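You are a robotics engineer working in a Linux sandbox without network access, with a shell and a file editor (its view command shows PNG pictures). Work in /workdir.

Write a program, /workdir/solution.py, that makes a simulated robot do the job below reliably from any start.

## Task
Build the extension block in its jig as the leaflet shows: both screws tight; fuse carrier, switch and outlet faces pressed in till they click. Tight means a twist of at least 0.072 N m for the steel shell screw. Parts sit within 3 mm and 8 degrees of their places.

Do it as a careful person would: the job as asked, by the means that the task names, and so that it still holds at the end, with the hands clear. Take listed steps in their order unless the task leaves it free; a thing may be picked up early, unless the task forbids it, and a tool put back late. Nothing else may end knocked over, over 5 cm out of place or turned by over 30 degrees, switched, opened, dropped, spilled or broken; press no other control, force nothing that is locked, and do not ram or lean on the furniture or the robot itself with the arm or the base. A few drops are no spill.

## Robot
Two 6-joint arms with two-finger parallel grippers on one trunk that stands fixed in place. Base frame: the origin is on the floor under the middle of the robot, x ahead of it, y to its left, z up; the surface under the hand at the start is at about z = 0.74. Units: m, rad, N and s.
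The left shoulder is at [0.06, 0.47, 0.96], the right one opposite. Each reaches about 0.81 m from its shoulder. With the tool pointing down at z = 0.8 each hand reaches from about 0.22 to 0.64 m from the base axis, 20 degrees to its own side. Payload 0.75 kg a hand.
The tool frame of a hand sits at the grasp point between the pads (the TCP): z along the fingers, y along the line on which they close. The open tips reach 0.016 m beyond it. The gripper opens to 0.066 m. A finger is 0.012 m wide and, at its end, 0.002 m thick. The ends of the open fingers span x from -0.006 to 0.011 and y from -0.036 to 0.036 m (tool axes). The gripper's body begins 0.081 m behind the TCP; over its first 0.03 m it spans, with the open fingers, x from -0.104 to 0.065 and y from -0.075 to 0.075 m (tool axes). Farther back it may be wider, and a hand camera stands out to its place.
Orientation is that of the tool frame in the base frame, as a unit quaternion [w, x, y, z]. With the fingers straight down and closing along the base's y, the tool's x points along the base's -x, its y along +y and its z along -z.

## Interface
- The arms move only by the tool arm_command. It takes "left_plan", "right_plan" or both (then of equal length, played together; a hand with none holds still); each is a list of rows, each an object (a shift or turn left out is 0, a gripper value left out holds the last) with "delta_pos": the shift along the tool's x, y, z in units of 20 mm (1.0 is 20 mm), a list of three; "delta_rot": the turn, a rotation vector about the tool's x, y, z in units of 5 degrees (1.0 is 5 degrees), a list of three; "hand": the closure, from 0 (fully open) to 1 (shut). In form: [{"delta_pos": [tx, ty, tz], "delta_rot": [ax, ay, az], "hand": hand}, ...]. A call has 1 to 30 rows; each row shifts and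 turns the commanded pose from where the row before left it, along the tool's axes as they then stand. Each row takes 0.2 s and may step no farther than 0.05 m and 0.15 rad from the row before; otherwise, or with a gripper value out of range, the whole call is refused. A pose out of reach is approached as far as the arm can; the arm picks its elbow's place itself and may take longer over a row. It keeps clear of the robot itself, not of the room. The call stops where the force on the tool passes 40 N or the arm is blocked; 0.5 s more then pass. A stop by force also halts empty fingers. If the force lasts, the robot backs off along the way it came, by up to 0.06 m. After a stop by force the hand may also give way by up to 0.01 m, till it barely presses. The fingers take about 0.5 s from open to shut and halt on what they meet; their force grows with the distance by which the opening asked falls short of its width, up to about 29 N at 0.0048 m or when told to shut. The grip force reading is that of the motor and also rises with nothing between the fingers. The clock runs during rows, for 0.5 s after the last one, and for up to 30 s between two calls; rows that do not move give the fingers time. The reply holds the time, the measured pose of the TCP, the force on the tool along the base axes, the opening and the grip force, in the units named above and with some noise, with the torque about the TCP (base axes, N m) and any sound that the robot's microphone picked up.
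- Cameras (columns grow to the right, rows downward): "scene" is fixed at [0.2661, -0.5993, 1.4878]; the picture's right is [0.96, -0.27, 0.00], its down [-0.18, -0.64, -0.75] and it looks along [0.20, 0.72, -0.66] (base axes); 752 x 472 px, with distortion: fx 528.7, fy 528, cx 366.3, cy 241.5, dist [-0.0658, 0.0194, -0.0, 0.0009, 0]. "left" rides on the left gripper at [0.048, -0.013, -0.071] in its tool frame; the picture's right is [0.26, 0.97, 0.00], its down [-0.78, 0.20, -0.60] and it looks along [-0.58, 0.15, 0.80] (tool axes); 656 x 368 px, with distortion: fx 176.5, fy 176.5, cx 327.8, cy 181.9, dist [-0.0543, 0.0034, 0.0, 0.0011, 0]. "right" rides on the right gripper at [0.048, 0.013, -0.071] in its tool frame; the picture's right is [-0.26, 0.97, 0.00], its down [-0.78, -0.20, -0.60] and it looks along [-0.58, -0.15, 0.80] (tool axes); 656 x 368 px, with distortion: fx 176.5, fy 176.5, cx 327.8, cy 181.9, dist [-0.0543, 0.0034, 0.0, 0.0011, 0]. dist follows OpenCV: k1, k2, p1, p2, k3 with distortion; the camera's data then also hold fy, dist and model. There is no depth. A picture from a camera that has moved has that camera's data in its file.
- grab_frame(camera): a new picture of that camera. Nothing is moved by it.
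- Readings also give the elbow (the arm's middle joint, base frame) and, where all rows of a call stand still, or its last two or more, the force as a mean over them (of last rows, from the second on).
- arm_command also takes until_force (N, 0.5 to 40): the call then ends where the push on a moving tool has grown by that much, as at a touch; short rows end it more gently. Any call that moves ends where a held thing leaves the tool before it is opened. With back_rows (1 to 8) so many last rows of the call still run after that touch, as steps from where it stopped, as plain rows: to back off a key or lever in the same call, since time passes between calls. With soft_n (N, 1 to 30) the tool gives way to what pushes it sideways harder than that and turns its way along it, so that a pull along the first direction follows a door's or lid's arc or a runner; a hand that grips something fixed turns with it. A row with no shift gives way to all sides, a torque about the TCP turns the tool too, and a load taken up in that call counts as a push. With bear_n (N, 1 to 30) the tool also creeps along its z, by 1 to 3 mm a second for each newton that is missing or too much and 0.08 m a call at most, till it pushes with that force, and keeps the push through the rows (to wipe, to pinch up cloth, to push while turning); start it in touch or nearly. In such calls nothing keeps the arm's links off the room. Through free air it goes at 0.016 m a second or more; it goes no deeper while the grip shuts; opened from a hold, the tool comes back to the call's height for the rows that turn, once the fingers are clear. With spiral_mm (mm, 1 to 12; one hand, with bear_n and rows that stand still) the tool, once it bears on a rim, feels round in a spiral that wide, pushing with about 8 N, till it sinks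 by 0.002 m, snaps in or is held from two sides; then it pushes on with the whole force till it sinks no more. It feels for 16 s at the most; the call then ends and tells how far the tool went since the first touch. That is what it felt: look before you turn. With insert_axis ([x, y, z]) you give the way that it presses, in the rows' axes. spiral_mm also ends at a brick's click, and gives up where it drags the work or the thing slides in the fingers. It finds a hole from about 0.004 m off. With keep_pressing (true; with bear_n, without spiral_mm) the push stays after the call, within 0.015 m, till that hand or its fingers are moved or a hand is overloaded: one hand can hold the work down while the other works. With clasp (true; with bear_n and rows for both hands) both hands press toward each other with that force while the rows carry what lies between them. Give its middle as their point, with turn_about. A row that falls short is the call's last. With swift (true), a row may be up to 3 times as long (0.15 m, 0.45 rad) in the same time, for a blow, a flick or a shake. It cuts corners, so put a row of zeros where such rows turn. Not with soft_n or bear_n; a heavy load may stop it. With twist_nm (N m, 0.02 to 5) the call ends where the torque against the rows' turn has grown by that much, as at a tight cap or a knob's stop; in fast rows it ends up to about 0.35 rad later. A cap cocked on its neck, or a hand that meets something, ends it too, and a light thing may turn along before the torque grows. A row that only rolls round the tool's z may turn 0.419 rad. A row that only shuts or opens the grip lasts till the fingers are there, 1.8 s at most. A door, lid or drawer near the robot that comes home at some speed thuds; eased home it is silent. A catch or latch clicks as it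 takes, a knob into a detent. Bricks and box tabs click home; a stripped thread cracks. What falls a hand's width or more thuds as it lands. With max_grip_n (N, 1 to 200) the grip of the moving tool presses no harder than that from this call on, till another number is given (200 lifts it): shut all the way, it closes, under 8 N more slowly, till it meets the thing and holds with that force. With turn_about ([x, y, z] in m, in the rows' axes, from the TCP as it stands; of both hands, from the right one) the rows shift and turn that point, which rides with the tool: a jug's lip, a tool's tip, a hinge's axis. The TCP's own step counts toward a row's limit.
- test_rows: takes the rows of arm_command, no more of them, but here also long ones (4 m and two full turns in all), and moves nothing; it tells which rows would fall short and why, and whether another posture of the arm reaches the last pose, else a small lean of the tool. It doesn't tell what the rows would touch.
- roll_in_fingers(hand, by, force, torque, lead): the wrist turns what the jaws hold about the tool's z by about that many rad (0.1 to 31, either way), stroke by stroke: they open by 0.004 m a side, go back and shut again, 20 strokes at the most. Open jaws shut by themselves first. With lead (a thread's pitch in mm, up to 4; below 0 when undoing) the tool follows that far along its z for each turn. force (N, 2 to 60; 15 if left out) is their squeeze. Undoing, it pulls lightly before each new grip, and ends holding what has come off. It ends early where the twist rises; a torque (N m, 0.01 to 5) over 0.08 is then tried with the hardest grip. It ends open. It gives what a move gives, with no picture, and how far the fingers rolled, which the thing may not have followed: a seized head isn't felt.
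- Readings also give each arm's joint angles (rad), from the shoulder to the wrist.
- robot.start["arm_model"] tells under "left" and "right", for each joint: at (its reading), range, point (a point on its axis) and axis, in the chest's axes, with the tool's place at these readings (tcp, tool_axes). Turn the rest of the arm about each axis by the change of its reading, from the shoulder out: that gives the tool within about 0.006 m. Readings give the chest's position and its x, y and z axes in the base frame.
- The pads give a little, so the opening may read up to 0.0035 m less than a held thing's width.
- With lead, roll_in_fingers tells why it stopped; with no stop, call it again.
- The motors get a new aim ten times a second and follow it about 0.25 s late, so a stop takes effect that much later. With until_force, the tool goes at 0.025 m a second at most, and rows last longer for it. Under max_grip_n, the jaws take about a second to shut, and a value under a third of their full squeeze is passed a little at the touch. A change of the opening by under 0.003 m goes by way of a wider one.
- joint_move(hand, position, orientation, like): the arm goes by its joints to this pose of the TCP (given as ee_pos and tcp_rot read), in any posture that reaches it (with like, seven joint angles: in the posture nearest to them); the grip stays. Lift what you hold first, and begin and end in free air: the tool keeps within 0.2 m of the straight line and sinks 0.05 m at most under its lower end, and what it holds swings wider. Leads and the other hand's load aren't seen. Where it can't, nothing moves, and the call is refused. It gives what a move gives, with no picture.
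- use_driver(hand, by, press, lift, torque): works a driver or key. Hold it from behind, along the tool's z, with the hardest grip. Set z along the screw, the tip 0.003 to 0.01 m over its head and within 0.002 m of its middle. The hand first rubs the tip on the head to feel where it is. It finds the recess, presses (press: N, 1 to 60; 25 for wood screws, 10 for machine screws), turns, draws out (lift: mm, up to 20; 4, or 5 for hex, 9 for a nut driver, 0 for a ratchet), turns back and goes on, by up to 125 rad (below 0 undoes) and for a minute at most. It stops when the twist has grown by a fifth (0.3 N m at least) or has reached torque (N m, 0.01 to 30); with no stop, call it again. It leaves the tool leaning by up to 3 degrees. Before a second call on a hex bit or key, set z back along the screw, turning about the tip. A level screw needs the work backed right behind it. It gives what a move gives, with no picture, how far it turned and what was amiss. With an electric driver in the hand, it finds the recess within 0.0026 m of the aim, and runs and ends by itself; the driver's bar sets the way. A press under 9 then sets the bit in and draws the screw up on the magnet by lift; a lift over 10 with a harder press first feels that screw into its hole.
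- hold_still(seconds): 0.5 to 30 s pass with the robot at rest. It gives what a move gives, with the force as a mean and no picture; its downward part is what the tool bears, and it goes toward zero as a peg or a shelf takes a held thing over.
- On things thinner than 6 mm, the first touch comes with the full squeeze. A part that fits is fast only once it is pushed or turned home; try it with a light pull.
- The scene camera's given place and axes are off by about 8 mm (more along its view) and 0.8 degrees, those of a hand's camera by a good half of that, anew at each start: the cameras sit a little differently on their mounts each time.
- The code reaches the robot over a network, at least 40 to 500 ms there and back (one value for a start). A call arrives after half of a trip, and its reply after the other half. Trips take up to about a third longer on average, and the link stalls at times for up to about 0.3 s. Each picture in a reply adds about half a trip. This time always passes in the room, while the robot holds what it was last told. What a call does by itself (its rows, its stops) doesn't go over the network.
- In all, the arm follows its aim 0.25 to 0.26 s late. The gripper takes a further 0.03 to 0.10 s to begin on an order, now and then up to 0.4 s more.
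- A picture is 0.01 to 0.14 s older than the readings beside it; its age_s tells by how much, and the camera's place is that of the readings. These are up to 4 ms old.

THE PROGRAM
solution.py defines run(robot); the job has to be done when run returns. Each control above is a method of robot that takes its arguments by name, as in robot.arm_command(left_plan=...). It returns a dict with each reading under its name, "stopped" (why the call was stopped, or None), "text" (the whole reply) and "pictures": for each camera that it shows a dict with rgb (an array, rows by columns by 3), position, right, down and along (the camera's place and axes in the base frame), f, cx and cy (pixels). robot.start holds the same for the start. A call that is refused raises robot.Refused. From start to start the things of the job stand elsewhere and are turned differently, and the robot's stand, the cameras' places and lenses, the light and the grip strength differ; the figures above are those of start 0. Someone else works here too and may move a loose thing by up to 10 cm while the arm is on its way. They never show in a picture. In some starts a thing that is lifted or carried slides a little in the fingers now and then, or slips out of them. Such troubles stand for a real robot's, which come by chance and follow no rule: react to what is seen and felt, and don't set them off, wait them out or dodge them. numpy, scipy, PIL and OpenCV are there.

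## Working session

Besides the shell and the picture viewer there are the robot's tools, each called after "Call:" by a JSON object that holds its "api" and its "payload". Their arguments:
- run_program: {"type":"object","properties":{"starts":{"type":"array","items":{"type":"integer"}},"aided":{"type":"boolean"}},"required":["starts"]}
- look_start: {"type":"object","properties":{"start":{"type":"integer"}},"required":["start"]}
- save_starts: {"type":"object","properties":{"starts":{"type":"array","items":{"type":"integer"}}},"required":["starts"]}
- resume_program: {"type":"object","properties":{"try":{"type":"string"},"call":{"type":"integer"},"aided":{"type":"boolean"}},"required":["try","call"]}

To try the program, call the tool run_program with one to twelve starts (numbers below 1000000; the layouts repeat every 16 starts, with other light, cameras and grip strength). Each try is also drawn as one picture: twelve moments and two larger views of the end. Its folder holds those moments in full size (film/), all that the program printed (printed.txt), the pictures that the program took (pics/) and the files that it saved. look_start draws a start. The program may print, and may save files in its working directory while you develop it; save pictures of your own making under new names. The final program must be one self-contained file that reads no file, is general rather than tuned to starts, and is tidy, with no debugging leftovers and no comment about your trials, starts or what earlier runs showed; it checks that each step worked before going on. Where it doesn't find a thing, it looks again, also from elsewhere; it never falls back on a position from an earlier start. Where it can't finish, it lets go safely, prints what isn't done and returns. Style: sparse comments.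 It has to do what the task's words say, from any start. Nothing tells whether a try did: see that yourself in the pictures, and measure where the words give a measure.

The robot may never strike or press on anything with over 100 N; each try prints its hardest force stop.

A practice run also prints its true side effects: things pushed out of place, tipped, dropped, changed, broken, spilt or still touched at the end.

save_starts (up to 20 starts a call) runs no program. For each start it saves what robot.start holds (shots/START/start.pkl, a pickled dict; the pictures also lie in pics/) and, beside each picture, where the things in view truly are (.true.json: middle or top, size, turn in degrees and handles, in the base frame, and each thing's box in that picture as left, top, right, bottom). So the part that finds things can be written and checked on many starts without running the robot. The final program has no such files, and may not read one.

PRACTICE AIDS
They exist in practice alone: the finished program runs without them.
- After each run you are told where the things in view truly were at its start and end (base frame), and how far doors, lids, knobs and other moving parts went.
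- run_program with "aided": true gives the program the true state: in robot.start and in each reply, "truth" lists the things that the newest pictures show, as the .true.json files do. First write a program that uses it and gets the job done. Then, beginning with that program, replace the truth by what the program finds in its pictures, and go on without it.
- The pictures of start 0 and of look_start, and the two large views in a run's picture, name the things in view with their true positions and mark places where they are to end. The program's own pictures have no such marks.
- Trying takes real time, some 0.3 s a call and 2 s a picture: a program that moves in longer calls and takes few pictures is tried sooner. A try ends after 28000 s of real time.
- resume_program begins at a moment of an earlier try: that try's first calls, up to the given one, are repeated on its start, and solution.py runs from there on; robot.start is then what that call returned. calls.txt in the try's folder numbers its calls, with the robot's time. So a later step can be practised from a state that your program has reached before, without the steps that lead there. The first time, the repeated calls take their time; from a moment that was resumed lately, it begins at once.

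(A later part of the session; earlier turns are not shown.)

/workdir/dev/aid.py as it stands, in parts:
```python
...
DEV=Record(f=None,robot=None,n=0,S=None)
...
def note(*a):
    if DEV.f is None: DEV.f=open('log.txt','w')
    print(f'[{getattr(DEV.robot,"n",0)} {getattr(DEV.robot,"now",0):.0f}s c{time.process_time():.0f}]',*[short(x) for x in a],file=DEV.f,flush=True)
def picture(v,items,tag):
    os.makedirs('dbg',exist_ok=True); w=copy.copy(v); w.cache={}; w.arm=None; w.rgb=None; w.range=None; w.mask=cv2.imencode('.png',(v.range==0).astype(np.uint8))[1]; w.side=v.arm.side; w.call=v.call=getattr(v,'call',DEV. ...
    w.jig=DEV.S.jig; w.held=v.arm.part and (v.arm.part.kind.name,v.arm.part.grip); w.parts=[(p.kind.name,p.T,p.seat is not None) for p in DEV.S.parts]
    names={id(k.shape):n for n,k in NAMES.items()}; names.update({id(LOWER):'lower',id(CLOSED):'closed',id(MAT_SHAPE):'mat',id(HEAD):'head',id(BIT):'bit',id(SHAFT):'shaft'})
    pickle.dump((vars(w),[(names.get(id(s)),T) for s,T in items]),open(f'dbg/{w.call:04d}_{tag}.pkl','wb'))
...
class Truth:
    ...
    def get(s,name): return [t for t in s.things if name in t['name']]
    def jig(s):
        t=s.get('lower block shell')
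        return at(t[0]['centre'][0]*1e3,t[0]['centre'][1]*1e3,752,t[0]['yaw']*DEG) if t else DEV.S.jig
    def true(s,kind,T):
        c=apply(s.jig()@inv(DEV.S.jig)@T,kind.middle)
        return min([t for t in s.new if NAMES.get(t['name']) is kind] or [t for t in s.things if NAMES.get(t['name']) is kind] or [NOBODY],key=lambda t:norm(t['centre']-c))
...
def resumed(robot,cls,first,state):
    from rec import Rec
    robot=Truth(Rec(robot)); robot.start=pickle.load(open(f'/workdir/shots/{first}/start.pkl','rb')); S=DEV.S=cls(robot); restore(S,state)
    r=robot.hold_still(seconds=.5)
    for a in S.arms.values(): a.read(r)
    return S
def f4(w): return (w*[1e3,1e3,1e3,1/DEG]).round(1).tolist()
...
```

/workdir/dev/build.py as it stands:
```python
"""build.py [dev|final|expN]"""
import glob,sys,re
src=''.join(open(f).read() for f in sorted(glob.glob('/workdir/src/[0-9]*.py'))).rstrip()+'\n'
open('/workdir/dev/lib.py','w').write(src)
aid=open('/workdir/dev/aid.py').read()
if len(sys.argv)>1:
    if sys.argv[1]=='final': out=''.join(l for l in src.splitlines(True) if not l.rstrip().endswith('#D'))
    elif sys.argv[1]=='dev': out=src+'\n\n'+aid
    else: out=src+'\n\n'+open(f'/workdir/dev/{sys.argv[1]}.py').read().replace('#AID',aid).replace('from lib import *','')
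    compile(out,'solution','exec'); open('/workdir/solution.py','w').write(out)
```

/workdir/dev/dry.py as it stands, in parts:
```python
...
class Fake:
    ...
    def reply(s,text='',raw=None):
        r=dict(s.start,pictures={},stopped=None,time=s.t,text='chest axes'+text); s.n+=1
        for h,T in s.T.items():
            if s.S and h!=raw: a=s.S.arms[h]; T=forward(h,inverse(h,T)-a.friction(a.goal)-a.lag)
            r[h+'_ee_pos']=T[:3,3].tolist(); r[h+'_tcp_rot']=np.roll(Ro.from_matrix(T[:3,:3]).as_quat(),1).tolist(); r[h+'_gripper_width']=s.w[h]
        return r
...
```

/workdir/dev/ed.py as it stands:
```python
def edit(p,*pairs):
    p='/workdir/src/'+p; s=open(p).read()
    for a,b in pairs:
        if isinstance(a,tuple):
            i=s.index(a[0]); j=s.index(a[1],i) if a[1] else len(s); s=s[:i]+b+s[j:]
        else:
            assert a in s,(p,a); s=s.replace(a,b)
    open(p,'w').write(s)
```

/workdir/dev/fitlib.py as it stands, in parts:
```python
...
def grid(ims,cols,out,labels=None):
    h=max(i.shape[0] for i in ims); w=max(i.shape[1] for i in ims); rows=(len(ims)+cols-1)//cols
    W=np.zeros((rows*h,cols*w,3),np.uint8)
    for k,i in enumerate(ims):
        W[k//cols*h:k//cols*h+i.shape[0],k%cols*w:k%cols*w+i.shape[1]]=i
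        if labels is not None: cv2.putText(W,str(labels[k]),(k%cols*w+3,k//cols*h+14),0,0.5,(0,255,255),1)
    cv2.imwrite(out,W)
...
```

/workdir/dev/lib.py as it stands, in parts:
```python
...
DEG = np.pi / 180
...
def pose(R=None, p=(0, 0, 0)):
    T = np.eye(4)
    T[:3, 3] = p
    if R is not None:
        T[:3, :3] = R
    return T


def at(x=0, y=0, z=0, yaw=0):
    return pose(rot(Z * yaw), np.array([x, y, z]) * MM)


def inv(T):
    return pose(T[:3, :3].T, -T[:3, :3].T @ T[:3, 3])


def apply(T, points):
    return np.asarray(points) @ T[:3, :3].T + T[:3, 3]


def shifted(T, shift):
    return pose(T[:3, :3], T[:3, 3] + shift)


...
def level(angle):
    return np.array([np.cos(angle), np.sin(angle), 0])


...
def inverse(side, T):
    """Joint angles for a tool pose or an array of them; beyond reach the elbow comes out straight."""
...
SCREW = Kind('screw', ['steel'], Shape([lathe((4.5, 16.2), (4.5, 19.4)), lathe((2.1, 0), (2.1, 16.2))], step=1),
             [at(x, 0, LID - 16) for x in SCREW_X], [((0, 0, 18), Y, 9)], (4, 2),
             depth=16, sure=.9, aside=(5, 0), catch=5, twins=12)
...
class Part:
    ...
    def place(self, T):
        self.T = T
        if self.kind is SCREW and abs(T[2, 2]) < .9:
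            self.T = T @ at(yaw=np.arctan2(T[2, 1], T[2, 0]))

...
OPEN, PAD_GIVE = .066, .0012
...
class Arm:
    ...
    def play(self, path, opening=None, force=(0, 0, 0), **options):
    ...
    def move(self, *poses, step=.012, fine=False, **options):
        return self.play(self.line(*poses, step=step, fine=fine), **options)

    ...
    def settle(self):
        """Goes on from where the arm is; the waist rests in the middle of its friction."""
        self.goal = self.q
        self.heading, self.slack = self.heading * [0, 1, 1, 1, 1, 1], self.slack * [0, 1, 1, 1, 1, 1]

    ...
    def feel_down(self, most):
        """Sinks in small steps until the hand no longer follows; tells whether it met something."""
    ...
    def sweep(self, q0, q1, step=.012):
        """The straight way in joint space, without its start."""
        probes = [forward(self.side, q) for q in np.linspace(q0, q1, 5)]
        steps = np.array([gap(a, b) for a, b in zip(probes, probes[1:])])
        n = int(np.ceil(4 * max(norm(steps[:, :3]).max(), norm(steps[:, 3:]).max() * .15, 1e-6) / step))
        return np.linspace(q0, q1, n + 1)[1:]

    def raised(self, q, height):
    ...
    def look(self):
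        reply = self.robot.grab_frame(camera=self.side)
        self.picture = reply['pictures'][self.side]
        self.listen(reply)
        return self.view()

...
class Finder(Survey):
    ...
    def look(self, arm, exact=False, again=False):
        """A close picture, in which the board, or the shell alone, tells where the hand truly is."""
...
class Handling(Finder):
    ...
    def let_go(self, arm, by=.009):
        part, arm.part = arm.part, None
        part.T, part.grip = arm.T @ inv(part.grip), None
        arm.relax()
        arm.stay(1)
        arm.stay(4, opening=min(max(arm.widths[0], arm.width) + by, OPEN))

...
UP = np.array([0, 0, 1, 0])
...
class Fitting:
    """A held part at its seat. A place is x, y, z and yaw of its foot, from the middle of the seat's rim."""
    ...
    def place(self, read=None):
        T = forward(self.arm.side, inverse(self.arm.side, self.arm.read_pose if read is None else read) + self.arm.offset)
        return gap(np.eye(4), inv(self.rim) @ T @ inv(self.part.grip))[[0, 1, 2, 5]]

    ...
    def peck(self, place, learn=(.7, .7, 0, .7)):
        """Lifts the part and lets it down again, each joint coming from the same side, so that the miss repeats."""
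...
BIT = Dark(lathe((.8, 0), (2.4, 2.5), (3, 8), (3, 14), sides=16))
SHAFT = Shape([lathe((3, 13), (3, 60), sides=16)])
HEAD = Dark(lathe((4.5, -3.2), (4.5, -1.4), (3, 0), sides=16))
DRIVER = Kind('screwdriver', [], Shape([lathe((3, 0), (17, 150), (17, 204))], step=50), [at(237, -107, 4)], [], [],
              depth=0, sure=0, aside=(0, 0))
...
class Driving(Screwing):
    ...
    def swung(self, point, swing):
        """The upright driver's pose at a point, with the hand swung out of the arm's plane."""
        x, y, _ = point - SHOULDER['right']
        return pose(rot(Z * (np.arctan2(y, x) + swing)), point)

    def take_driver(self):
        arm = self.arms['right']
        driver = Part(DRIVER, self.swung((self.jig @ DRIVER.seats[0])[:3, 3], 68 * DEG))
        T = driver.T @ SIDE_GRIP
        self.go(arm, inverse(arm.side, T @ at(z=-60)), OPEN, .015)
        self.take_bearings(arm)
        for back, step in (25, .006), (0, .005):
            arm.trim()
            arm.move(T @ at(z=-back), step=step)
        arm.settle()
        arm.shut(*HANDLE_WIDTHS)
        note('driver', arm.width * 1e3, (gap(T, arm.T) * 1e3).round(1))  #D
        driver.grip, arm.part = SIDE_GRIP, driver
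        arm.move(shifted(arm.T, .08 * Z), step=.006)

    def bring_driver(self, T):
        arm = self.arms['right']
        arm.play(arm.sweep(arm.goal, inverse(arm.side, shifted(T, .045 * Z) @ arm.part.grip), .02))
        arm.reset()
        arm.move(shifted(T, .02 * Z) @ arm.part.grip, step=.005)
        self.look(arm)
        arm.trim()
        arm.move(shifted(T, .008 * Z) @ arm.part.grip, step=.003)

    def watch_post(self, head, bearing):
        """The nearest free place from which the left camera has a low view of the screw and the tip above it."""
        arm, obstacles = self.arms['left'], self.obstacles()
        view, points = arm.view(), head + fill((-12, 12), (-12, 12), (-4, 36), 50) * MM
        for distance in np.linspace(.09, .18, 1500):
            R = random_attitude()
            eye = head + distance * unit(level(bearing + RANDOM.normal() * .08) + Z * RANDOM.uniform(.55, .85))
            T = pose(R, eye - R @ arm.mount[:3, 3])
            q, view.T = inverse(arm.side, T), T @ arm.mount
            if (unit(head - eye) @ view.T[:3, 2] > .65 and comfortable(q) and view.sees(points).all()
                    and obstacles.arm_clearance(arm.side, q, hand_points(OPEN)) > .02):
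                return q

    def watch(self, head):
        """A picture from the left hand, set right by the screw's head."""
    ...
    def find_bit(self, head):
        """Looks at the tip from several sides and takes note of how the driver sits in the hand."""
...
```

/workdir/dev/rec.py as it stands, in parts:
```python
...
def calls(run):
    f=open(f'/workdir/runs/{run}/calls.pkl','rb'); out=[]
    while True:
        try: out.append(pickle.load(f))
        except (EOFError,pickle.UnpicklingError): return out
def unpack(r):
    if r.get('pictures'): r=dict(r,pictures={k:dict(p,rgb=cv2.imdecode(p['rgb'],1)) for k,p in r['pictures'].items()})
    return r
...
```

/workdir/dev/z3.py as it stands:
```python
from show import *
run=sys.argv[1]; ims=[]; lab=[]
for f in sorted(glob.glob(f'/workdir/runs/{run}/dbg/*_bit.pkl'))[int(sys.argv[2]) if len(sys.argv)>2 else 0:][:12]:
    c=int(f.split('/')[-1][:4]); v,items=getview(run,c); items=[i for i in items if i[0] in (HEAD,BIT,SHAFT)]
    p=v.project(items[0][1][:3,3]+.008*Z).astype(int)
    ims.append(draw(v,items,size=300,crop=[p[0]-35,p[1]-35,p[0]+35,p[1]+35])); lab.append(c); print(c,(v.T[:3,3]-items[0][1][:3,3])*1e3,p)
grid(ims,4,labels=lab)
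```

```bash
cd /workdir; cut -c1-170 runs/025_start23/log.txt | grep -v ' look ' | sed 's/true z.*//'; cd dev; python3 z3.py 025_start23 >/dev/null
```

```text
[9 1384s c1] driver 30.8 [ 0.7 -0.5  0.5 -3.3 -3.7 -1.2]
[17 1402s c1]   watch 0.57 [-0.2  0.1  0. ] from [14. 86. 74.]
[20 1416s c2]   watch 0.63 [-0.2 -1.4 -0. ] from [-79.  77.  80.]
[23 1427s c2]   watch 0.55 [ 0.3 -0.1  0. ] from [-117.  -10.   72.]
[23 1427s c3]  tip 0.35 [ 0.2 -0.9  5.5] local [-151.     0.9    0.4]
[24 1430s c3]    peck [0.0, 0.0, 7.0, 0.0] -> [1.3, 1.3, 6.8, 0.6] miss [1.0, 1.0, -0.1, 0.0] 768.39 
[25 1433s c3]    peck [0.0, 0.0, 5.0, 0.0] -> [1.1, 1.0, 3.4, -0.3] miss [1.8, 1.8, -0.7, 0.0] 768.59 
[26 1436s c3]    peck [0.0, 0.0, 4.0, 0.0] -> [-0.9, 0.0, 2.6, -0.8] miss [1.1, 1.8, -1.3, 0.0] 768.32 
[27 1438s c3]    peck [0.0, 0.0, 1.0, 0.0] -> [0.8, 0.3, 1.2, -0.3] miss [1.6, 2.0, -1.3, 0.0] 767.84 
[32 1444s c3]    felt [-1.1 -0.5 -1.7 -0.1  0.2]
[32 1444s c3] p [3.4, -0.7, -1.9, -0.3] yaw 138.0 [-9.5, -9.5, 7.1] [-0.25, 0.17, -0.09] 30.8
[33 1447s c3]    peck [0.0, 0.0, 1.0, 0.0] -> [0.1, -1.1, 2.3, -0.8] miss [1.7, 1.4, -1.3, 0.0] 768.04 
[37 1451s c3]    felt [-0.8 -2.8 -0.5  0. ]
[37 1451s c3] p [1.9, -0.5, -1.8, -0.5] yaw 138.0 [-9.4, -9.9, 7.1] [-0.28, 0.12, -0.1] 30.7
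[38 1454s c3]    peck [2.0, 0.0, 1.0, 0.0] -> [1.2, -0.6, 0.1, 0.0] miss [1.2, 1.0, -1.3, 0.0] 766.29 
[41 1458s c3]    felt [-0.8 -0.6 -0.1]
[41 1458s c3] p [2.3, -1.0, -1.3, -0.0] yaw 138.0 [-10.4, -10.2, 4.0] [-0.07, 0.12, -0.09] 30.7
[42 1461s c3]    peck [-2.0, 0.0, 1.0, 0.0] -> [-3.8, -1.6, 2.4, -1.4] miss [0.1, 0.1, -1.3, 0.0] 765.07 
[45 1464s c3]    felt [-2.1 -0.1  0. ]
[45 1464s c3] p [-2.2, -2.1, 0.2, -1.4] yaw 138.0 [-8.3, -9.3, 5.8] [-0.23, 0.1, -0.06] 30.7
[46 1467s c3]    peck [0.0, 2.0, 1.0, 0.0] -> [-0.5, 2.5, 0.5, 0.8] miss [-0.1, 0.3, -1.3, 0.0] 764.69 
[49 1471s c3]    felt [-0.7  0.  -0.7]
[49 1471s c3] p [1.6, 0.5, -0.9, 0.7] yaw 138.0 [-8.9, -7.5, 4.5] [-0.03, -0.01, -0.09] 30.4
[50 1474s c3]    peck [0.0, -2.0, 1.0, 0.0] -> [-0.2, -2.9, 0.3, -0.5] miss [-0.2, -0.2, -1.3, 0.0] 763.61 
[53 1477s c3]    felt [-0.1  0.  -0.1]
[53 1477s c3] p [1.8, -3.5, 0.1, -0.4] yaw 138.0 [-8.0, -9.4, 6.1] [-0.25, 0.1, -0.05] 30.4
[54 1480s c3]    peck [1.0, 0.0, 1.0, 0.0] -> [0.7, -0.9, -0.2, 0.9] miss [-0.4, -0.8, -1.3, 0.0] 763.33 
[57 1483s c3]    felt [-0.8 -0.2 -0.1]
[57 1483s c3] p [2.5, -1.2, -1.3, 0.9] yaw 138.0 [-9.6, -9.1, 5.5] [-0.26, 0.13, -0.08] 30.4
[58 1486s c3]    peck [-1.0, 0.0, 1.0, 0.0] -> [-0.4, -1.0, -0.3, 0.4] miss [-0.0, -1.4, -1.3, 0.0] 762.74 
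[61 1490s c3]    felt [-0.5 -0.3 -0.6]
[61 1490s c3] p [1.2, -1.5, -1.7, 0.3] yaw 138.0 [-8.6, -8.6, 4.8] [-0.19, 0.17, -0.07] 30.4
[62 1492s c3]    peck [0.0, 1.0, 1.0, 0.0] -> [0.3, 1.1, -0.1, 1.2] miss [0.1, -1.3, -1.3, 0.0] 763.27 
[66 1497s c3]    felt [-0.7 -0.8 -0.5  0. ]
[66 1497s c3] p [2.0, -0.4, -2.0, 1.0] yaw 138.0 [-9.0, -7.9, 5.8] [-0.24, 0.06, -0.1] 30.4
[67 1500s c3]    peck [0.0, -1.0, 1.0, 0.0] -> [-0.4, -0.5, -0.7, 0.6] miss [-0.1, -1.0, -1.3, 0.0] 762.43 
[71 1504s c3]    felt [ 0.3 -0.8 -0.8 -0. ]
[71 1504s c3] p [1.7, -1.2, -2.0, 0.3] yaw 138.0 [-9.4, -8.9, 6.4] [-0.27, 0.16, -0.06] 30.4
[72 1508s c3]    peck [0.0, 0.0, 8.0, 0.0] -> [-0.4, -0.1, 7.1, 0.5] miss [-0.4, -1.1, -1.6, 0.0] 763.65 
[75 1516s c3]   watch 0.63 [-0.3 -2.6  0. ] from [ 6. 94. 57.]
[78 1526s c3]   watch 0.79 [ 0.1 -0.4  0. ] from [-77.  88.  74.]
[81 1537s c4]   watch 0.64 [-0.1 -0.2  0. ] from [-108.   -0.   92.]
[81 1537s c4]  tip 0.63 [0.9 0.4 8. ] local [-150.1    1.7    1.1]
[82 1541s c4]    peck [0.0, 0.0, 2.0, 0.0] -> [-0.4, 0.1, 2.0, 0.8] miss [-0.7, -1.0, -1.6, 0.0] 763.46 
[83 1544s c4]    peck [0.0, 0.0, -4.0, 0.0] -> [1.6, -1.4, -1.1, 0.8] miss [-0.7, -1.0, -1.6, 0.0] 763.2 
[83 1544s c4] down [1.6, -1.4, -1.1, 0.8] yaw 138.0 [-5.9, -5.1, 3.8] [-0.25, 0.08, -0.12] 30.4
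[84 1544s c4]   watch 0.58 [-0.  -0.2  0. ] from [-109.    0.   91.]
[85 1546s c4] pressed [3.1, -1.4, -1.3, 1.3] yaw 138.0 [-7.2, -8.2, 8.8] [-0.16, -0.03, -0.07] 30.4
[86 1546s c4]   watch 0.61 [ 0.1 -0.2  0. ] from [-109.    0.   90.]
[87 1548s c4] turn 3 [6.3, -2.0, -1.5, -1.3] yaw 138.0 [8.0, 8.2, 0.8] [-0.03, 0.19, 0.11] 30.3
[88 1549s c4] turn 6 [6.4, -2.6, -1.2, -4.0] yaw 138.0 [8.0, 9.6, 0.3] [0.14, 0.1, 0.13] 30.3
[89 1550s c4] turn 9 [6.3, -3.1, -1.0, -7.3] yaw 138.0 [7.9, 8.2, -0.1] [0.18, 0.03, 0.1] 30.3
[90 1551s c4] turn 12 [5.7, -3.5, -0.9, -10.5] yaw 138.0 [8.2, 7.9, 0.8] [0.1, 0.11, 0.11] 30.3
[91 1552s c4] turn 15 [5.9, -4.4, -0.8, -13.2] yaw 138.0 [7.3, 7.9, -0.3] [0.21, 0.03, 0.14] 30.3
[92 1554s c4] turn 18 [6.0, -4.7, -0.6, -16.3] yaw 138.0 [6.5, 7.8, -0.4] [0.2, 0.06, 0.1] 30.3
[93 1554s c4] turn 21 [4.7, -4.7, -0.4, -19.3] yaw 138.0 [7.3, 7.9, -0.2] [0.23, -0.01, 0.06] 30.3
[94 1556s c4] turn 24 [5.1, -5.7, -0.3, -22.4] yaw 138.0 [7.5, 6.8, 0.7] [0.04, 0.1, 0.06] 30.3
[95 1557s c4] turn 27 [4.6, -6.1, -0.3, -25.8] yaw 138.0 [5.7, 8.3, 0.6] [0.2, -0.04, 0.07] 30.3
[96 1558s c4] turn 30 [4.0, -6.6, -0.1, -28.9] yaw 138.0 [6.2, 8.4, -0.6] [0.25, -0.02, 0.09] 30.3
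[97 1559s c4] turn 33 [3.4, -6.4, -0.4, -32.0] yaw 138.0 [6.6, 7.2, -0.6] [0.18, -0.05, 0.08] 30.3
[98 1559s c5]   watch 0.55 [ 0.2 -0.2  0. ] from [-110.    1.   89.]
```

View /workdir/v/a.png

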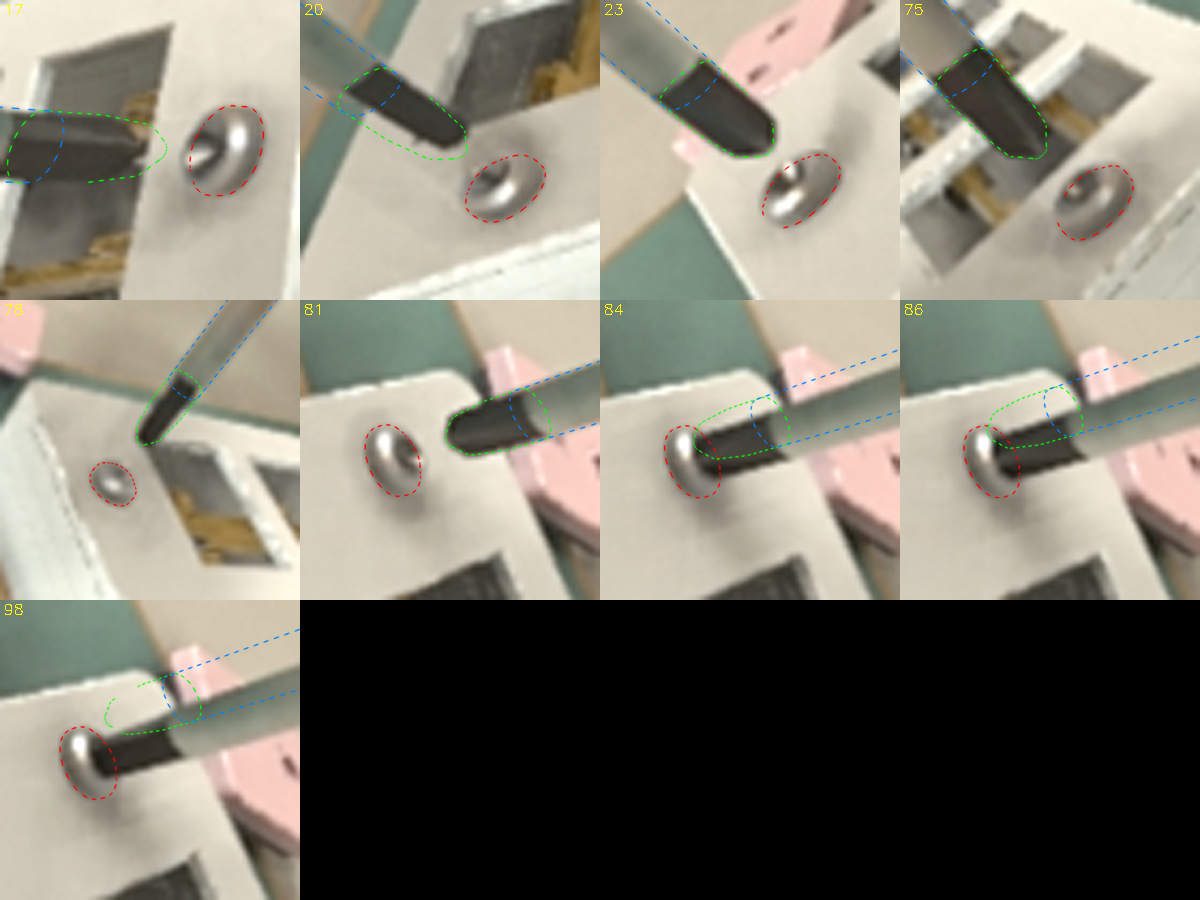

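```bash
cd /workdir/dev; cat > z4.py <<'E'
from show import *
run=sys.argv[1]; L=calls(run); ims=[];lab=[]
for c,(n,kw,r) in enumerate(L):
    if n=='grab_frame' and kw['camera']=='right':
        ims.append(cv2.resize(unpack(r)['pictures']['right']['rgb'][50:330,230:400,::-1],None,fx=1.5,fy=1.5)); lab.append(c)
grid(ims[-12:],6,labels=lab)
print([(c,t['foot_top_z'][0],t['tilt']) for c,(n,kw,r) in enumerate(L) for t in r.get('truth') or [] if 'driver' in t['name'] and t['centre'][1]>-.2 and t['foot_top_z'][0]<.788])
print([t for t in L[-1][2]['truth'] if 'screw' in t['name']])
E
python3 z4.py 025_start23
```

```text
[(27, 0.787, 88), (28, 0.786, 88), (29, 0.785, 88), (30, 0.783, 87), (31, 0.783, 87), (32, 0.783, 87), (34, 0.787, 87), (35, 0.784, 87), (36, 0.783, 87), (37, 0.783, 87), (38, 0.785, 87), (39, 0.785, 87), (40, 0.784, 87), (41, 0.784, 87), (43, 0.785, 87), (44, 0.785, 87), (45, 0.785, 87), (46, 0.786, 88), (47, 0.785, 88), (48, 0.785, 88), (49, 0.784, 87), (50, 0.785, 87), (51, 0.785, 87), (52, 0.785, 87), (53, 0.785, 87), (54, 0.785, 87), (55, 0.784, 87), (56, 0.784, 87), (57, 0.784, 87), (58, 0.785, 87), (59, 0.784, 87), (60, 0.784, 87), (61, 0.783, 87), (62, 0.785, 88), (63, 0.785, 87), (64, 0.784, 87), (65, 0.783, 87), (66, 0.783, 87), (67, 0.785, 88), (68, 0.785, 87), (69, 0.784, 87), (70, 0.783, 87), (71, 0.783, 87), (82, 0.787, 88), (83, 0.783, 88), (84, 0.783, 88), (85, 0.783, 88), (86, 0.783, 88), (87, 0.784, 88), (88, 0.784, 88), (89, 0.784, 88), (90, 0.784, 88), (91, 0.784, 88), (92, 0.784, 88), (93, 0.784, 88), (94, 0.784, 88), (95, 0.784, 88), (96, 0.783, 88), (97, 0.784, 88), (98, 0.783, 88), (99, 0.783, 88)]
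[{'name': 'steel shell screw', 'centre': [0.413, 0.095, 0.776], 'size': [0.009, 0.009, 0.02], 'yaw': 138.0, 'tilt': 0, 'foot_top_z': [0.766, 0.786]}, {'name': 'cross screwdriver', 'centre': [0.418, 0.1, 0.886], 'size': [0.204, 0.034, 0.031], 'yaw': 70.0, 'tilt': 88, 'foot_top_z': [0.783, 0.989], 'handles': [[0.417, 0.098, 0.943]]}]
```

View /workdir/v/a.png

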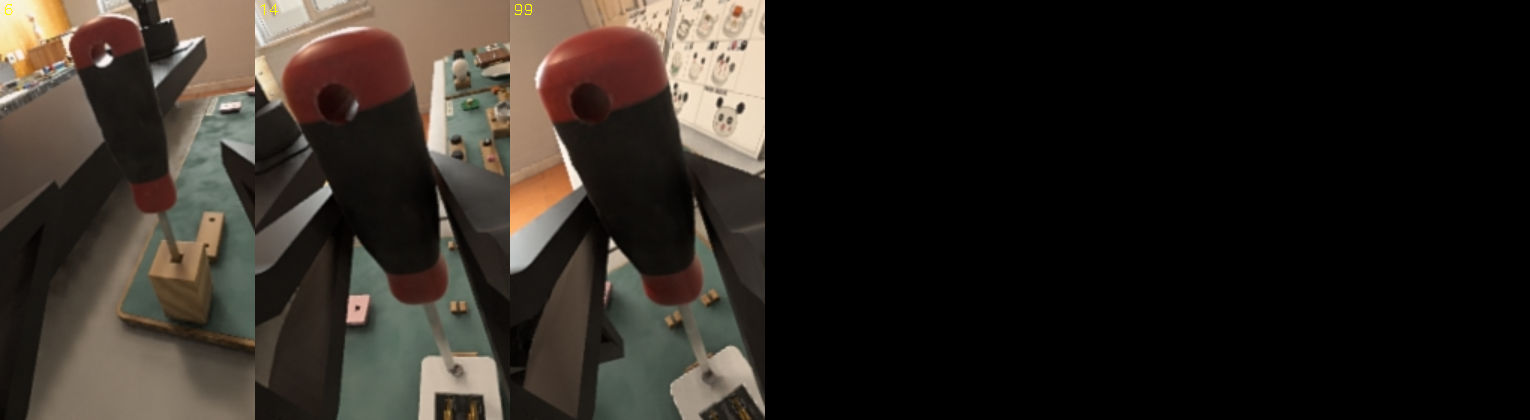

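```bash
cd /workdir/dev; PYTHONPATH=. python3 - <<'E'
from ed import edit
edit('87_driver.py',("def take_driver(self):","def take_driver(self, swing):"),("68 * DEG))","swing))"),
("    def watch_post(self",'''    def return_driver(self, swing):
        arm = self.arms['right']
        T = self.swung(apply(self.jig @ DRIVER.seats[0], .054 * Z), swing)
        self.bring_driver(T)
        fitting = Fitting(arm, T)
        for k in range(14):
            spot = np.r_[level(2.4 * k) * .0017 * k ** .5, 0]
            for height in .006, .004:
                fitting.peck(spot + UP * height, learn=(.75, .75, .4, 0))
            if fitting.peck(spot - UP * .007, learn=0)[2] < -.004:
                break
        arm.move(shifted(T, -.049 * Z) @ arm.part.grip, step=.004)
        note('returned', f4(fitting.place()))  #D
        arm.feel_down(.008)
        note('returned', f4(fitting.place()))  #D
        self.let_go(arm, OPEN)
        arm.move(arm.T @ at(z=-60), step=.008)

    def watch_post(self'''),
("        arm.play(arm.sweep(arm.goal, inverse(arm.side, shifted(T, .045 * Z) @ arm.part.grip), .02))\n",'''        height = self.jig[2, 3] + .235
        up, over = (arm.raised(q, height) for q in (arm.q, inverse(arm.side, T @ arm.part.grip)))
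        arm.settle()
        arm.play([*arm.sweep(arm.goal, up, .006), *arm.sweep(up, over, .02)])
'''))
E
cat > exp33.py <<'E'
from lib import *
#AID
def run(robot):
    S=resumed(robot,Driving,7,'/workdir/runs/021_start23/state/610.pkl'); robot=DEV.robot
    R,L=S.arms['right'],S.arms['left']
    screw=[p for p in S.parts if p.seat is SCREW.seats[0]][0]
    head=apply(S.jig@screw.seat,.0192*Z)
    def drv(): return [(t['foot_top_z'][0],t['tilt']) for t in robot.new if 'driver' in t['name'] and t['centre'][0]<.5]
    def say(tag): note(tag,f4(F.place()),'yaw',robot.true(SCREW,screw.T)['yaw'],R.reply['right_ft_force'],R.reply['right_torque'][2],R.width*1e3,drv())
    def see(): U=R.T@inv(R.part.grip); picture(S.watch(head),[(HEAD,pose(p=head)),(BIT,U),(SHAFT,U)],'bit')
    for take,press in (100,(4,9)),(38,(4,9)):
        S.take_driver(take*DEG)
        T=S.swung(head,50*DEG); S.bring_driver(T)
        S.find_bit(head)
        F=Fitting(R,T)
        for h in .006,.004,.002: F.peck(UP*h,learn=(.75,.75,.4,0))
        F.peck(-UP*.003,learn=0); say('down')
        for force in press:
            for a in np.arange(0,43,6):
                R.move(shifted(T,-.004*Z)@at(yaw=-a*DEG)@R.part.grip,force=-force*Z,step=.004); say(f'turn {a} {force}')
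            see(); R.look()
            R.move(shifted(T,-.004*Z)@R.part.grip,force=-1*Z); say('back')
        S.return_driver(take*DEG); note(drv())
E
python3 build.py exp33
```

```text
(no output)
```

Call:
{"api": "resume_program", "payload": {"try": "021_start23", "call": 610, "aided": true}}

```text
start 23: the program ran to its end; ended at 1638 s after 136 calls; force stops 0; side effects: none; picture: runs/026_start23/film.png
truly, at the start (base frame, m): grey cord sleeve middle [0.616, -0.078, 0.762], turned -133.0 degrees; upper block shell middle [0.396, -0.011, 0.759], turned -124.0 degrees; brass contact strip middle [0.59, 0.2, 0.761], turned -90.0 degrees; brass contact strip middle [0.55, 0.2, 0.761], turned -90.0 degrees; blue fuse carrier middle [0.484, -0.251, 0.767], turned -168.0 degrees; black mains switch middle [0.413, -0.149, 0.768], turned -116.0 degrees; steel shell screw middle [0.354, -0.221, 0.75], turned 153.0 degrees; steel shell screw middle [0.474, -0.167, 0.762], turned -99.0 degrees; pink outlet face middle [0.469, 0.232, 0.758], turned 57.0 degrees; pink outlet face middle [0.636, 0.272, 0.752], turned -74.0 degrees; pink outlet face middle [0.618, 0.089, 0.758], turned -119.0 degrees; cross screwdriver middle [0.444, -0.242, 0.858], turned 92.0 degrees; extension block work board middle [0.505, -0.005, 0.775], turned -90.0 degrees; cross screwdriver middle [0.574, -0.339, 0.858], turned 92.0 degrees; lower block shell middle [0.55, -0.005, 0.765], turned -90.0 degrees; white socket module middle [0.45, -0.37, 0.765], turned -90.0 degrees
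truly, at the end (base frame, m): grey cord sleeve middle [0.426, -0.1, 0.767], turned -67.0 degrees; upper block shell middle [0.386, -0.003, 0.781], turned -67.0 degrees; brass contact strip middle [0.363, 0.028, 0.773], turned 113.0 degrees; brass contact strip middle [0.38, 0.036, 0.771], turned 113.0 degrees; blue fuse carrier middle [0.397, -0.029, 0.775], turned 112.0 degrees; black mains switch middle [0.408, -0.055, 0.775], turned -67.0 degrees; steel shell screw middle [0.418, -0.076, 0.784], turned 41.0 degrees; steel shell screw middle [0.348, 0.089, 0.785], turned 165.0 degrees; pink outlet face middle [0.348, 0.231, 0.758], turned 57.0 degrees; pink outlet face middle [0.299, 0.158, 0.758], turned 91.0 degrees; pink outlet face middle [0.492, 0.088, 0.757], turned -118.0 degrees; lower block shell middle [0.386, -0.003, 0.771], turned -67.0 degrees; extension block work board middle [0.37, -0.005, 0.775], turned -89.0 degrees; cross screwdriver middle [0.241, -0.279, 0.748], turned 128.0 degrees; white socket module middle [0.45, -0.37, 0.765], turned -90.0 degrees; cream switch module middle [0.45, -0.425, 0.768], turned -90.0 degrees
```

```bash
cd /workdir; cut -c1-150 runs/026_start23/log.txt | grep -v ' look \| watch ' | sed 's/true z.*//; s/ [0-9]*s c[0-9]*\]/]/'
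```

```text
[9] driver 31.1 [ 0.4 -0.3  0.4  0.9 -0.6 -3.9]
[22]  tip 0.4 [ 2.5 -2.6  6.1] local [-150.6    0.1   -1.6]
[23]    peck [0.0, 0.0, 6.0, 0.0] -> [1.2, 0.5, 5.2, 0.8] miss [0.9, 0.4, -0.3, 0.0] 734.94 
[24]    peck [0.0, 0.0, 4.0, 0.0] -> [0.4, -0.5, 4.9, -0.1] miss [1.2, 0.0, 0.0, 0.0] 734.89 
[25]    peck [0.0, 0.0, 2.0, 0.0] -> [0.2, 0.2, 0.7, -0.0] miss [1.3, 0.2, -0.5, 0.0] 734.25 
[26]    peck [0.0, 0.0, -3.0, 0.0] -> [1.1, -0.4, -0.4, -0.1] miss [1.3, 0.2, -0.5, 0.0] 734.15 
[26] down [1.1, -0.4, -0.4, -0.1] yaw 138.0 [-12.3, -10.2, 4.6] -0.1 31.2 [(0.79, 88)]
[27] turn 0 4 [1.9, -1.2, -1.8, -0.1] yaw 138.0 [-9.0, -8.0, 9.2] -0.06 31.2 [(0.78, 88)]
[28] turn 6 4 [1.8, -1.6, -1.4, -6.2] yaw 138.0 [9.3, 9.9, -0.9] 0.09 31.2 [(0.78, 88)]
[29] turn 12 4 [1.9, -2.0, -1.2, -11.8] yaw 138.0 [8.6, 8.6, 0.7] 0.05 31.2 [(0.78, 87)]
[30] turn 18 4 [-0.5, -1.8, -1.7, -18.2] yaw 138.0 [7.5, 8.4, -0.4] 0.04 31.2 [(0.78, 87)]
[31] turn 24 4 [-2.1, -3.7, -1.5, -24.4] yaw 138.0 [7.9, 5.9, -0.4] 0.26 30.7 [(0.78, 87)]
[32] turn 30 4 [-5.2, -6.7, -1.7, -30.8] yaw 137.0 [7.2, 4.7, -0.4] 0.45 30.7 [(0.78, 88)]
[33] turn 36 4 [-10.4, -9.3, -2.3, -35.9] yaw 134.0 [7.5, -0.3, 0.9] 1.48 30.7 [(0.78, 89)]
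[34] turn 42 4 [-10.8, -9.5, -2.3, -35.9] yaw 133.0 [8.3, 0.0, 0.3] 1.34 30.7 [(0.78, 89)]
[37] back [-4.7, -8.5, -4.4, 6.5] yaw 164.0 [-13.2, -11.3, 3.9] -0.22 30.7 [(0.78, 88)]
[38] turn 0 9 [-5.3, -8.5, -4.5, 6.8] yaw 165.0 [3.4, 4.4, 10.3] -0.17 30.6 [(0.78, 87)]
[39] turn 6 9 [-6.9, -7.9, -3.7, 1.3] yaw 165.0 [10.8, 8.8, 5.0] 0.1 30.6 [(0.78, 87)]
[40] turn 12 9 [-7.3, -7.1, -3.6, -5.1] yaw 164.0 [9.4, 7.7, 5.2] 0.2 30.6 [(0.78, 87)]
[41] turn 18 9 [-7.5, -6.6, -3.2, -10.5] yaw 158.0 [10.0, 6.6, 6.1] 0.27 30.6 [(0.78, 87)]
[42] turn 24 9 [-7.5, -6.4, -3.0, -16.8] yaw 153.0 [9.8, 6.6, 5.1] 0.27 30.6 [(0.78, 87)]
[43] turn 30 9 [-6.1, -7.0, -2.7, -22.9] yaw 147.0 [7.8, 5.2, 5.5] 0.32 30.6 [(0.78, 87)]
[44] turn 36 9 [-5.9, -6.7, -2.4, -29.0] yaw 141.0 [7.5, 5.1, 5.0] 0.44 30.6 [(0.78, 88)]
[45] turn 42 9 [-10.7, -9.2, -2.7, -35.4] yaw 135.0 [5.8, -1.2, 6.0] 1.19 30.6 [(0.78, 88)]
[48] back [-5.1, -8.0, -4.7, 6.3] yaw 165.0 [-13.4, -11.9, 3.8] -0.19 30.6 [(0.78, 87)]
[57]    peck [0.0, 0.0, 6.0, 0.0] -> [-0.3, 0.9, 5.6, 0.4] miss [-0.2, 0.7, -0.1, 0.0] 255.83 
[58]    peck [0.0, 0.0, 4.0, 0.0] -> [-0.1, 0.2, 3.9, 0.3] miss [-0.3, 0.8, -0.2, 0.0] 256.19 
[59]    peck [0.0, 0.0, -7.0, 0.0] -> [-0.0, 0.9, -7.8, 0.2] miss [-0.3, 0.8, -0.2, 0.0] 255.52 
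[60] returned [0.6, 2.5, -48.6, 0.2]
[67] returned [-0.2, 1.1, -62.5, 0.3]
[70] [(0.72, 173)]
[78] driver 0.0 [ 0.7 -0.3 -1.8 -5.7  7.  -6.7]
[90]  tip 0.12 [ 4.3 13.6 11.7] local [-144.1   10.    11.2]
[91]    peck [0.0, 0.0, 6.0, 0.0] -> [-1.7, -0.4, 3.2, -0.5] miss [-1.3, -0.3, -1.1, 0.0] 731.99 
[92]    peck [0.0, 0.0, 4.0, 0.0] -> [-0.4, 0.9, 4.1, 0.5] miss [-1.6, 0.3, -1.1, 0.0] 732.43 
[93]    peck [0.0, 0.0, 2.0, 0.0] -> [1.2, -3.6, 5.3, 0.3] miss [-0.7, -2.4, 0.2, 0.0] 732.78 
[94]    peck [0.0, 0.0, -3.0, 0.0] -> [0.2, -0.4, 1.1, 0.7] miss [-0.7, -2.4, 0.2, 0.0] 732.72 
[94] down [0.2, -0.4, 1.1, 0.7] yaw 165.0 [2.9, 0.7, 3.2] 0.09 0.0 [(0.72, 173)]
[95] turn 0 4 [-1.6, -0.5, -3.4, 0.4] yaw 165.0 [2.8, 2.8, 1.0] 0.06 0.0 [(0.72, 173)]
[96] turn 6 4 [-4.4, 5.4, -20.5, -5.5] yaw 165.0 [12.4, 10.5, -6.6] 0.11 0.0 [(0.72, 173)]
[97] turn 12 4 [-4.4, 4.6, -21.2, -11.5] yaw 165.0 [10.7, 11.2, -6.7] 0.13 0.0 [(0.72, 173)]
[98] turn 18 4 [-4.0, 4.8, -20.1, -17.7] yaw 165.0 [10.2, 9.9, -5.7] 0.14 0.0 [(0.72, 173)]
[99] turn 24 4 [-8.5, -0.7, -17.5, -24.5] yaw 165.0 [9.3, 6.9, -4.8] 0.29 0.0 [(0.72, 173)]
[100] turn 30 4 [-8.9, -0.5, -16.8, -26.7] yaw 165.0 [7.1, 5.0, -3.4] 0.29 0.0 [(0.72, 173)]
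[101] turn 36 4 [-8.7, -0.2, -16.8, -26.5] yaw 165.0 [8.5, 6.0, -5.4] 0.16 0.0 [(0.72, 173)]
[102] turn 42 4 [-8.5, 0.4, -16.5, -26.5] yaw 165.0 [6.8, 6.3, -5.2] 0.14 0.0 [(0.72, 173)]
[105] back [2.4, 7.7, -11.1, 0.7] yaw 165.0 [-12.0, -10.4, 3.3] -0.15 0.0 [(0.72, 173)]
[106] turn 0 9 [-5.1, 14.6, -35.8, 1.8] yaw 165.0 [-10.4, -9.3, 3.4] -0.03 0.0 [(0.72, 173)]
[107] turn 6 9 [-3.8, 13.6, -37.6, -4.0] yaw 165.0 [11.1, 10.3, -6.5] 0.15 0.0 [(0.72, 173)]
[108] turn 12 9 [-4.3, 14.1, -36.9, -10.4] yaw 165.0 [10.8, 10.1, -6.9] 0.13 0.0 [(0.72, 173)]
[109] turn 18 9 [-11.0, 10.1, -36.6, -17.3] yaw 165.0 [10.1, 7.0, -4.5] 0.35 0.0 [(0.72, 173)]
[110] turn 24 9 [-20.0, 1.7, -35.7, -23.2] yaw 165.0 [11.6, 3.9, -4.2] 0.64 0.0 [(0.72, 173)]
[111] turn 30 9 [-20.4, 1.9, -35.8, -23.4] yaw 165.0 [9.1, 3.0, -5.3] 0.65 0.0 [(0.72, 173)]
[112] turn 36 9 [-21.0, 2.3, -36.3, -23.7] yaw 165.0 [10.2, 3.3, -5.4] 0.68 0.0 [(0.72, 173)]
[113] turn 42 9 [-21.2, 2.1, -36.6, -23.8] yaw 165.0 [11.2, 2.5, -6.0] 0.65 0.0 [(0.72, 173)]
[116] back [17.2, 16.7, -6.6, 1.8] yaw 165.0 [-10.7, -11.0, 3.6] -0.12 0.0 [(0.72, 173)]
[123]    peck [0.0, 0.0, 6.0, 0.0] -> [-0.8, -2.0, 4.2, -0.6] miss [-0.6, -1.5, -0.7, 0.0] 141.55 
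[124]    peck [0.0, 0.0, 4.0, 0.0] -> [-0.3, -0.2, 4.5, 0.5] miss [-0.8, -1.7, -0.5, 0.0] 141.71 
[125]    peck [0.0, 0.0, -7.0, 0.0] -> [-0.3, 0.3, -7.1, 0.7] miss [-0.8, -1.7, -0.5, 0.0] 142.72 
[126] returned [-1.5, -1.1, -49.5, -0.3]
[133] returned [-2.1, -1.1, -63.4, -0.5]
[136] [(0.72, 173)]
```

```bash
cd /workdir/dev; python3 - <<'E'
from rec import *
L=calls('026_start23')
for c in list(range(25,36))+list(range(37,71)):
    n,kw,r=L[c]
    if n=='grab_frame': continue
    t=[t for t in r.get('truth') or [] if 'driver' in t['name'] and t['centre'][0]<.5]
    print(c,r['right_gripper_width'],r['right_joint angles'][:2]+r['right_joint angles'][3:],[(x['centre'],x['foot_top_z'][0],x['tilt']) for x in t],[l[:90] for l in r['text'].split('\n') if 'reach' in l or 'heard' in l]) if c in (26,27,29,30,31,32,33,34,37,44,45,48,49,52,56,59,60,61,63,67,68,69,70) else 0
E
python3 show.py -f -p 026_start23 35 46 >/dev/null; cp ../v/a.png ../v/b.png; python3 z4.py 026_start23 >/dev/null; python3 -c "
import cv2,numpy as np
a=cv2.imread('/workdir/v/a.png')[:420,:1480]; b=cv2.imread('/workdir/v/b.png'); cv2.imwrite('/workdir/v/a.png',np.vstack([a,b]))"
```

```text
26 0.0312 [0.768, 1.038, 0.974, 1.714, 1.159, 1.129] [([0.415, 0.101, 0.888], 0.785, 88)] []
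27 0.0312 [0.768, 1.047, 0.967, 1.717, 1.162, 1.126] [([0.415, 0.101, 0.886], 0.784, 88)] []
29 0.0312 [0.81, 0.915, 1.236, 1.934, 0.998, 0.895] [([0.415, 0.101, 0.886], 0.783, 87)] []
30 0.0312 [0.833, 0.866, 1.339, 2.073, 0.925, 0.787] [([0.417, 0.099, 0.885], 0.782, 87)] []
31 0.0307 [0.859, 0.831, 1.417, 2.231, 0.869, 0.67] [([0.419, 0.097, 0.885], 0.782, 87)] []
32 0.0307 [0.887, 0.803, 1.478, 2.407, 0.824, 0.541] [([0.422, 0.095, 0.885], 0.782, 88)] []
33 0.0307 [0.908, 0.785, 1.52, 2.55, 0.794, 0.44] [([0.425, 0.092, 0.885], 0.781, 89)] []
34 0.0307 [0.908, 0.785, 1.52, 2.553, 0.794, 0.436] [([0.425, 0.092, 0.885], 0.781, 89)] []
37 0.0307 [0.742, 1.169, 0.716, 1.606, 1.267, 1.269] [([0.419, 0.099, 0.885], 0.782, 88)] []
44 0.0306 [0.88, 0.808, 1.466, 2.354, 0.831, 0.562] [([0.42, 0.096, 0.885], 0.782, 88)] []
45 0.0306 [0.906, 0.785, 1.518, 2.532, 0.796, 0.442] [([0.424, 0.092, 0.885], 0.781, 88)] []
48 0.0306 [0.742, 1.162, 0.73, 1.609, 1.264, 1.262] [([0.419, 0.099, 0.885], 0.782, 87)] []
49 0.0306 [0.738, 1.225, 0.579, 1.557, 1.318, 1.354] [([0.418, 0.099, 0.889], 0.786, 87)] ['right hand out of reach, approached as far as the arm can: row 1 (row 1: joint 2 at its en']
52 0.0332 [0.384, 0.611, 1.702, 1.159, 1.897, 0.819] [([0.311, -0.156, 0.93], 0.835, 63)] []
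56 0.0333 [0.288, 0.548, 1.808, 1.005, 1.997, 0.721] [([0.291, -0.216, 0.935], 0.84, 63)] []
59 0.0333 [0.288, 0.593, 1.806, 0.988, 1.974, 0.675] [([0.292, -0.215, 0.916], 0.82, 63)] []
60 0.0333 [0.286, 0.695, 1.799, 0.951, 1.925, 0.59] [([0.291, -0.216, 0.875], 0.779, 64)] []
61 0.0333 [0.286, 0.698, 1.799, 0.951, 1.923, 0.585] [([0.291, -0.216, 0.873], 0.777, 64)] []
63 0.0328 [0.286, 0.71, 1.796, 0.949, 1.916, 0.579] [([0.291, -0.216, 0.868], 0.772, 64)] []
67 0.0328 [0.286, 0.733, 1.785, 0.942, 1.913, 0.56] [([0.292, -0.216, 0.861], 0.765, 64)] []
68 0.0328 [0.286, 0.735, 1.782, 0.942, 1.913, 0.56] [([0.293, -0.216, 0.86], 0.765, 64)] []
69 0.0657 [0.286, 0.735, 1.782, 0.942, 1.913, 0.56] [([0.241, -0.279, 0.748], 0.72, 173)] []
70 0.0657 [0.185, 0.819, 1.595, 0.888, 2.032, 0.621] [([0.241, -0.279, 0.748], 0.72, 173)] []
```

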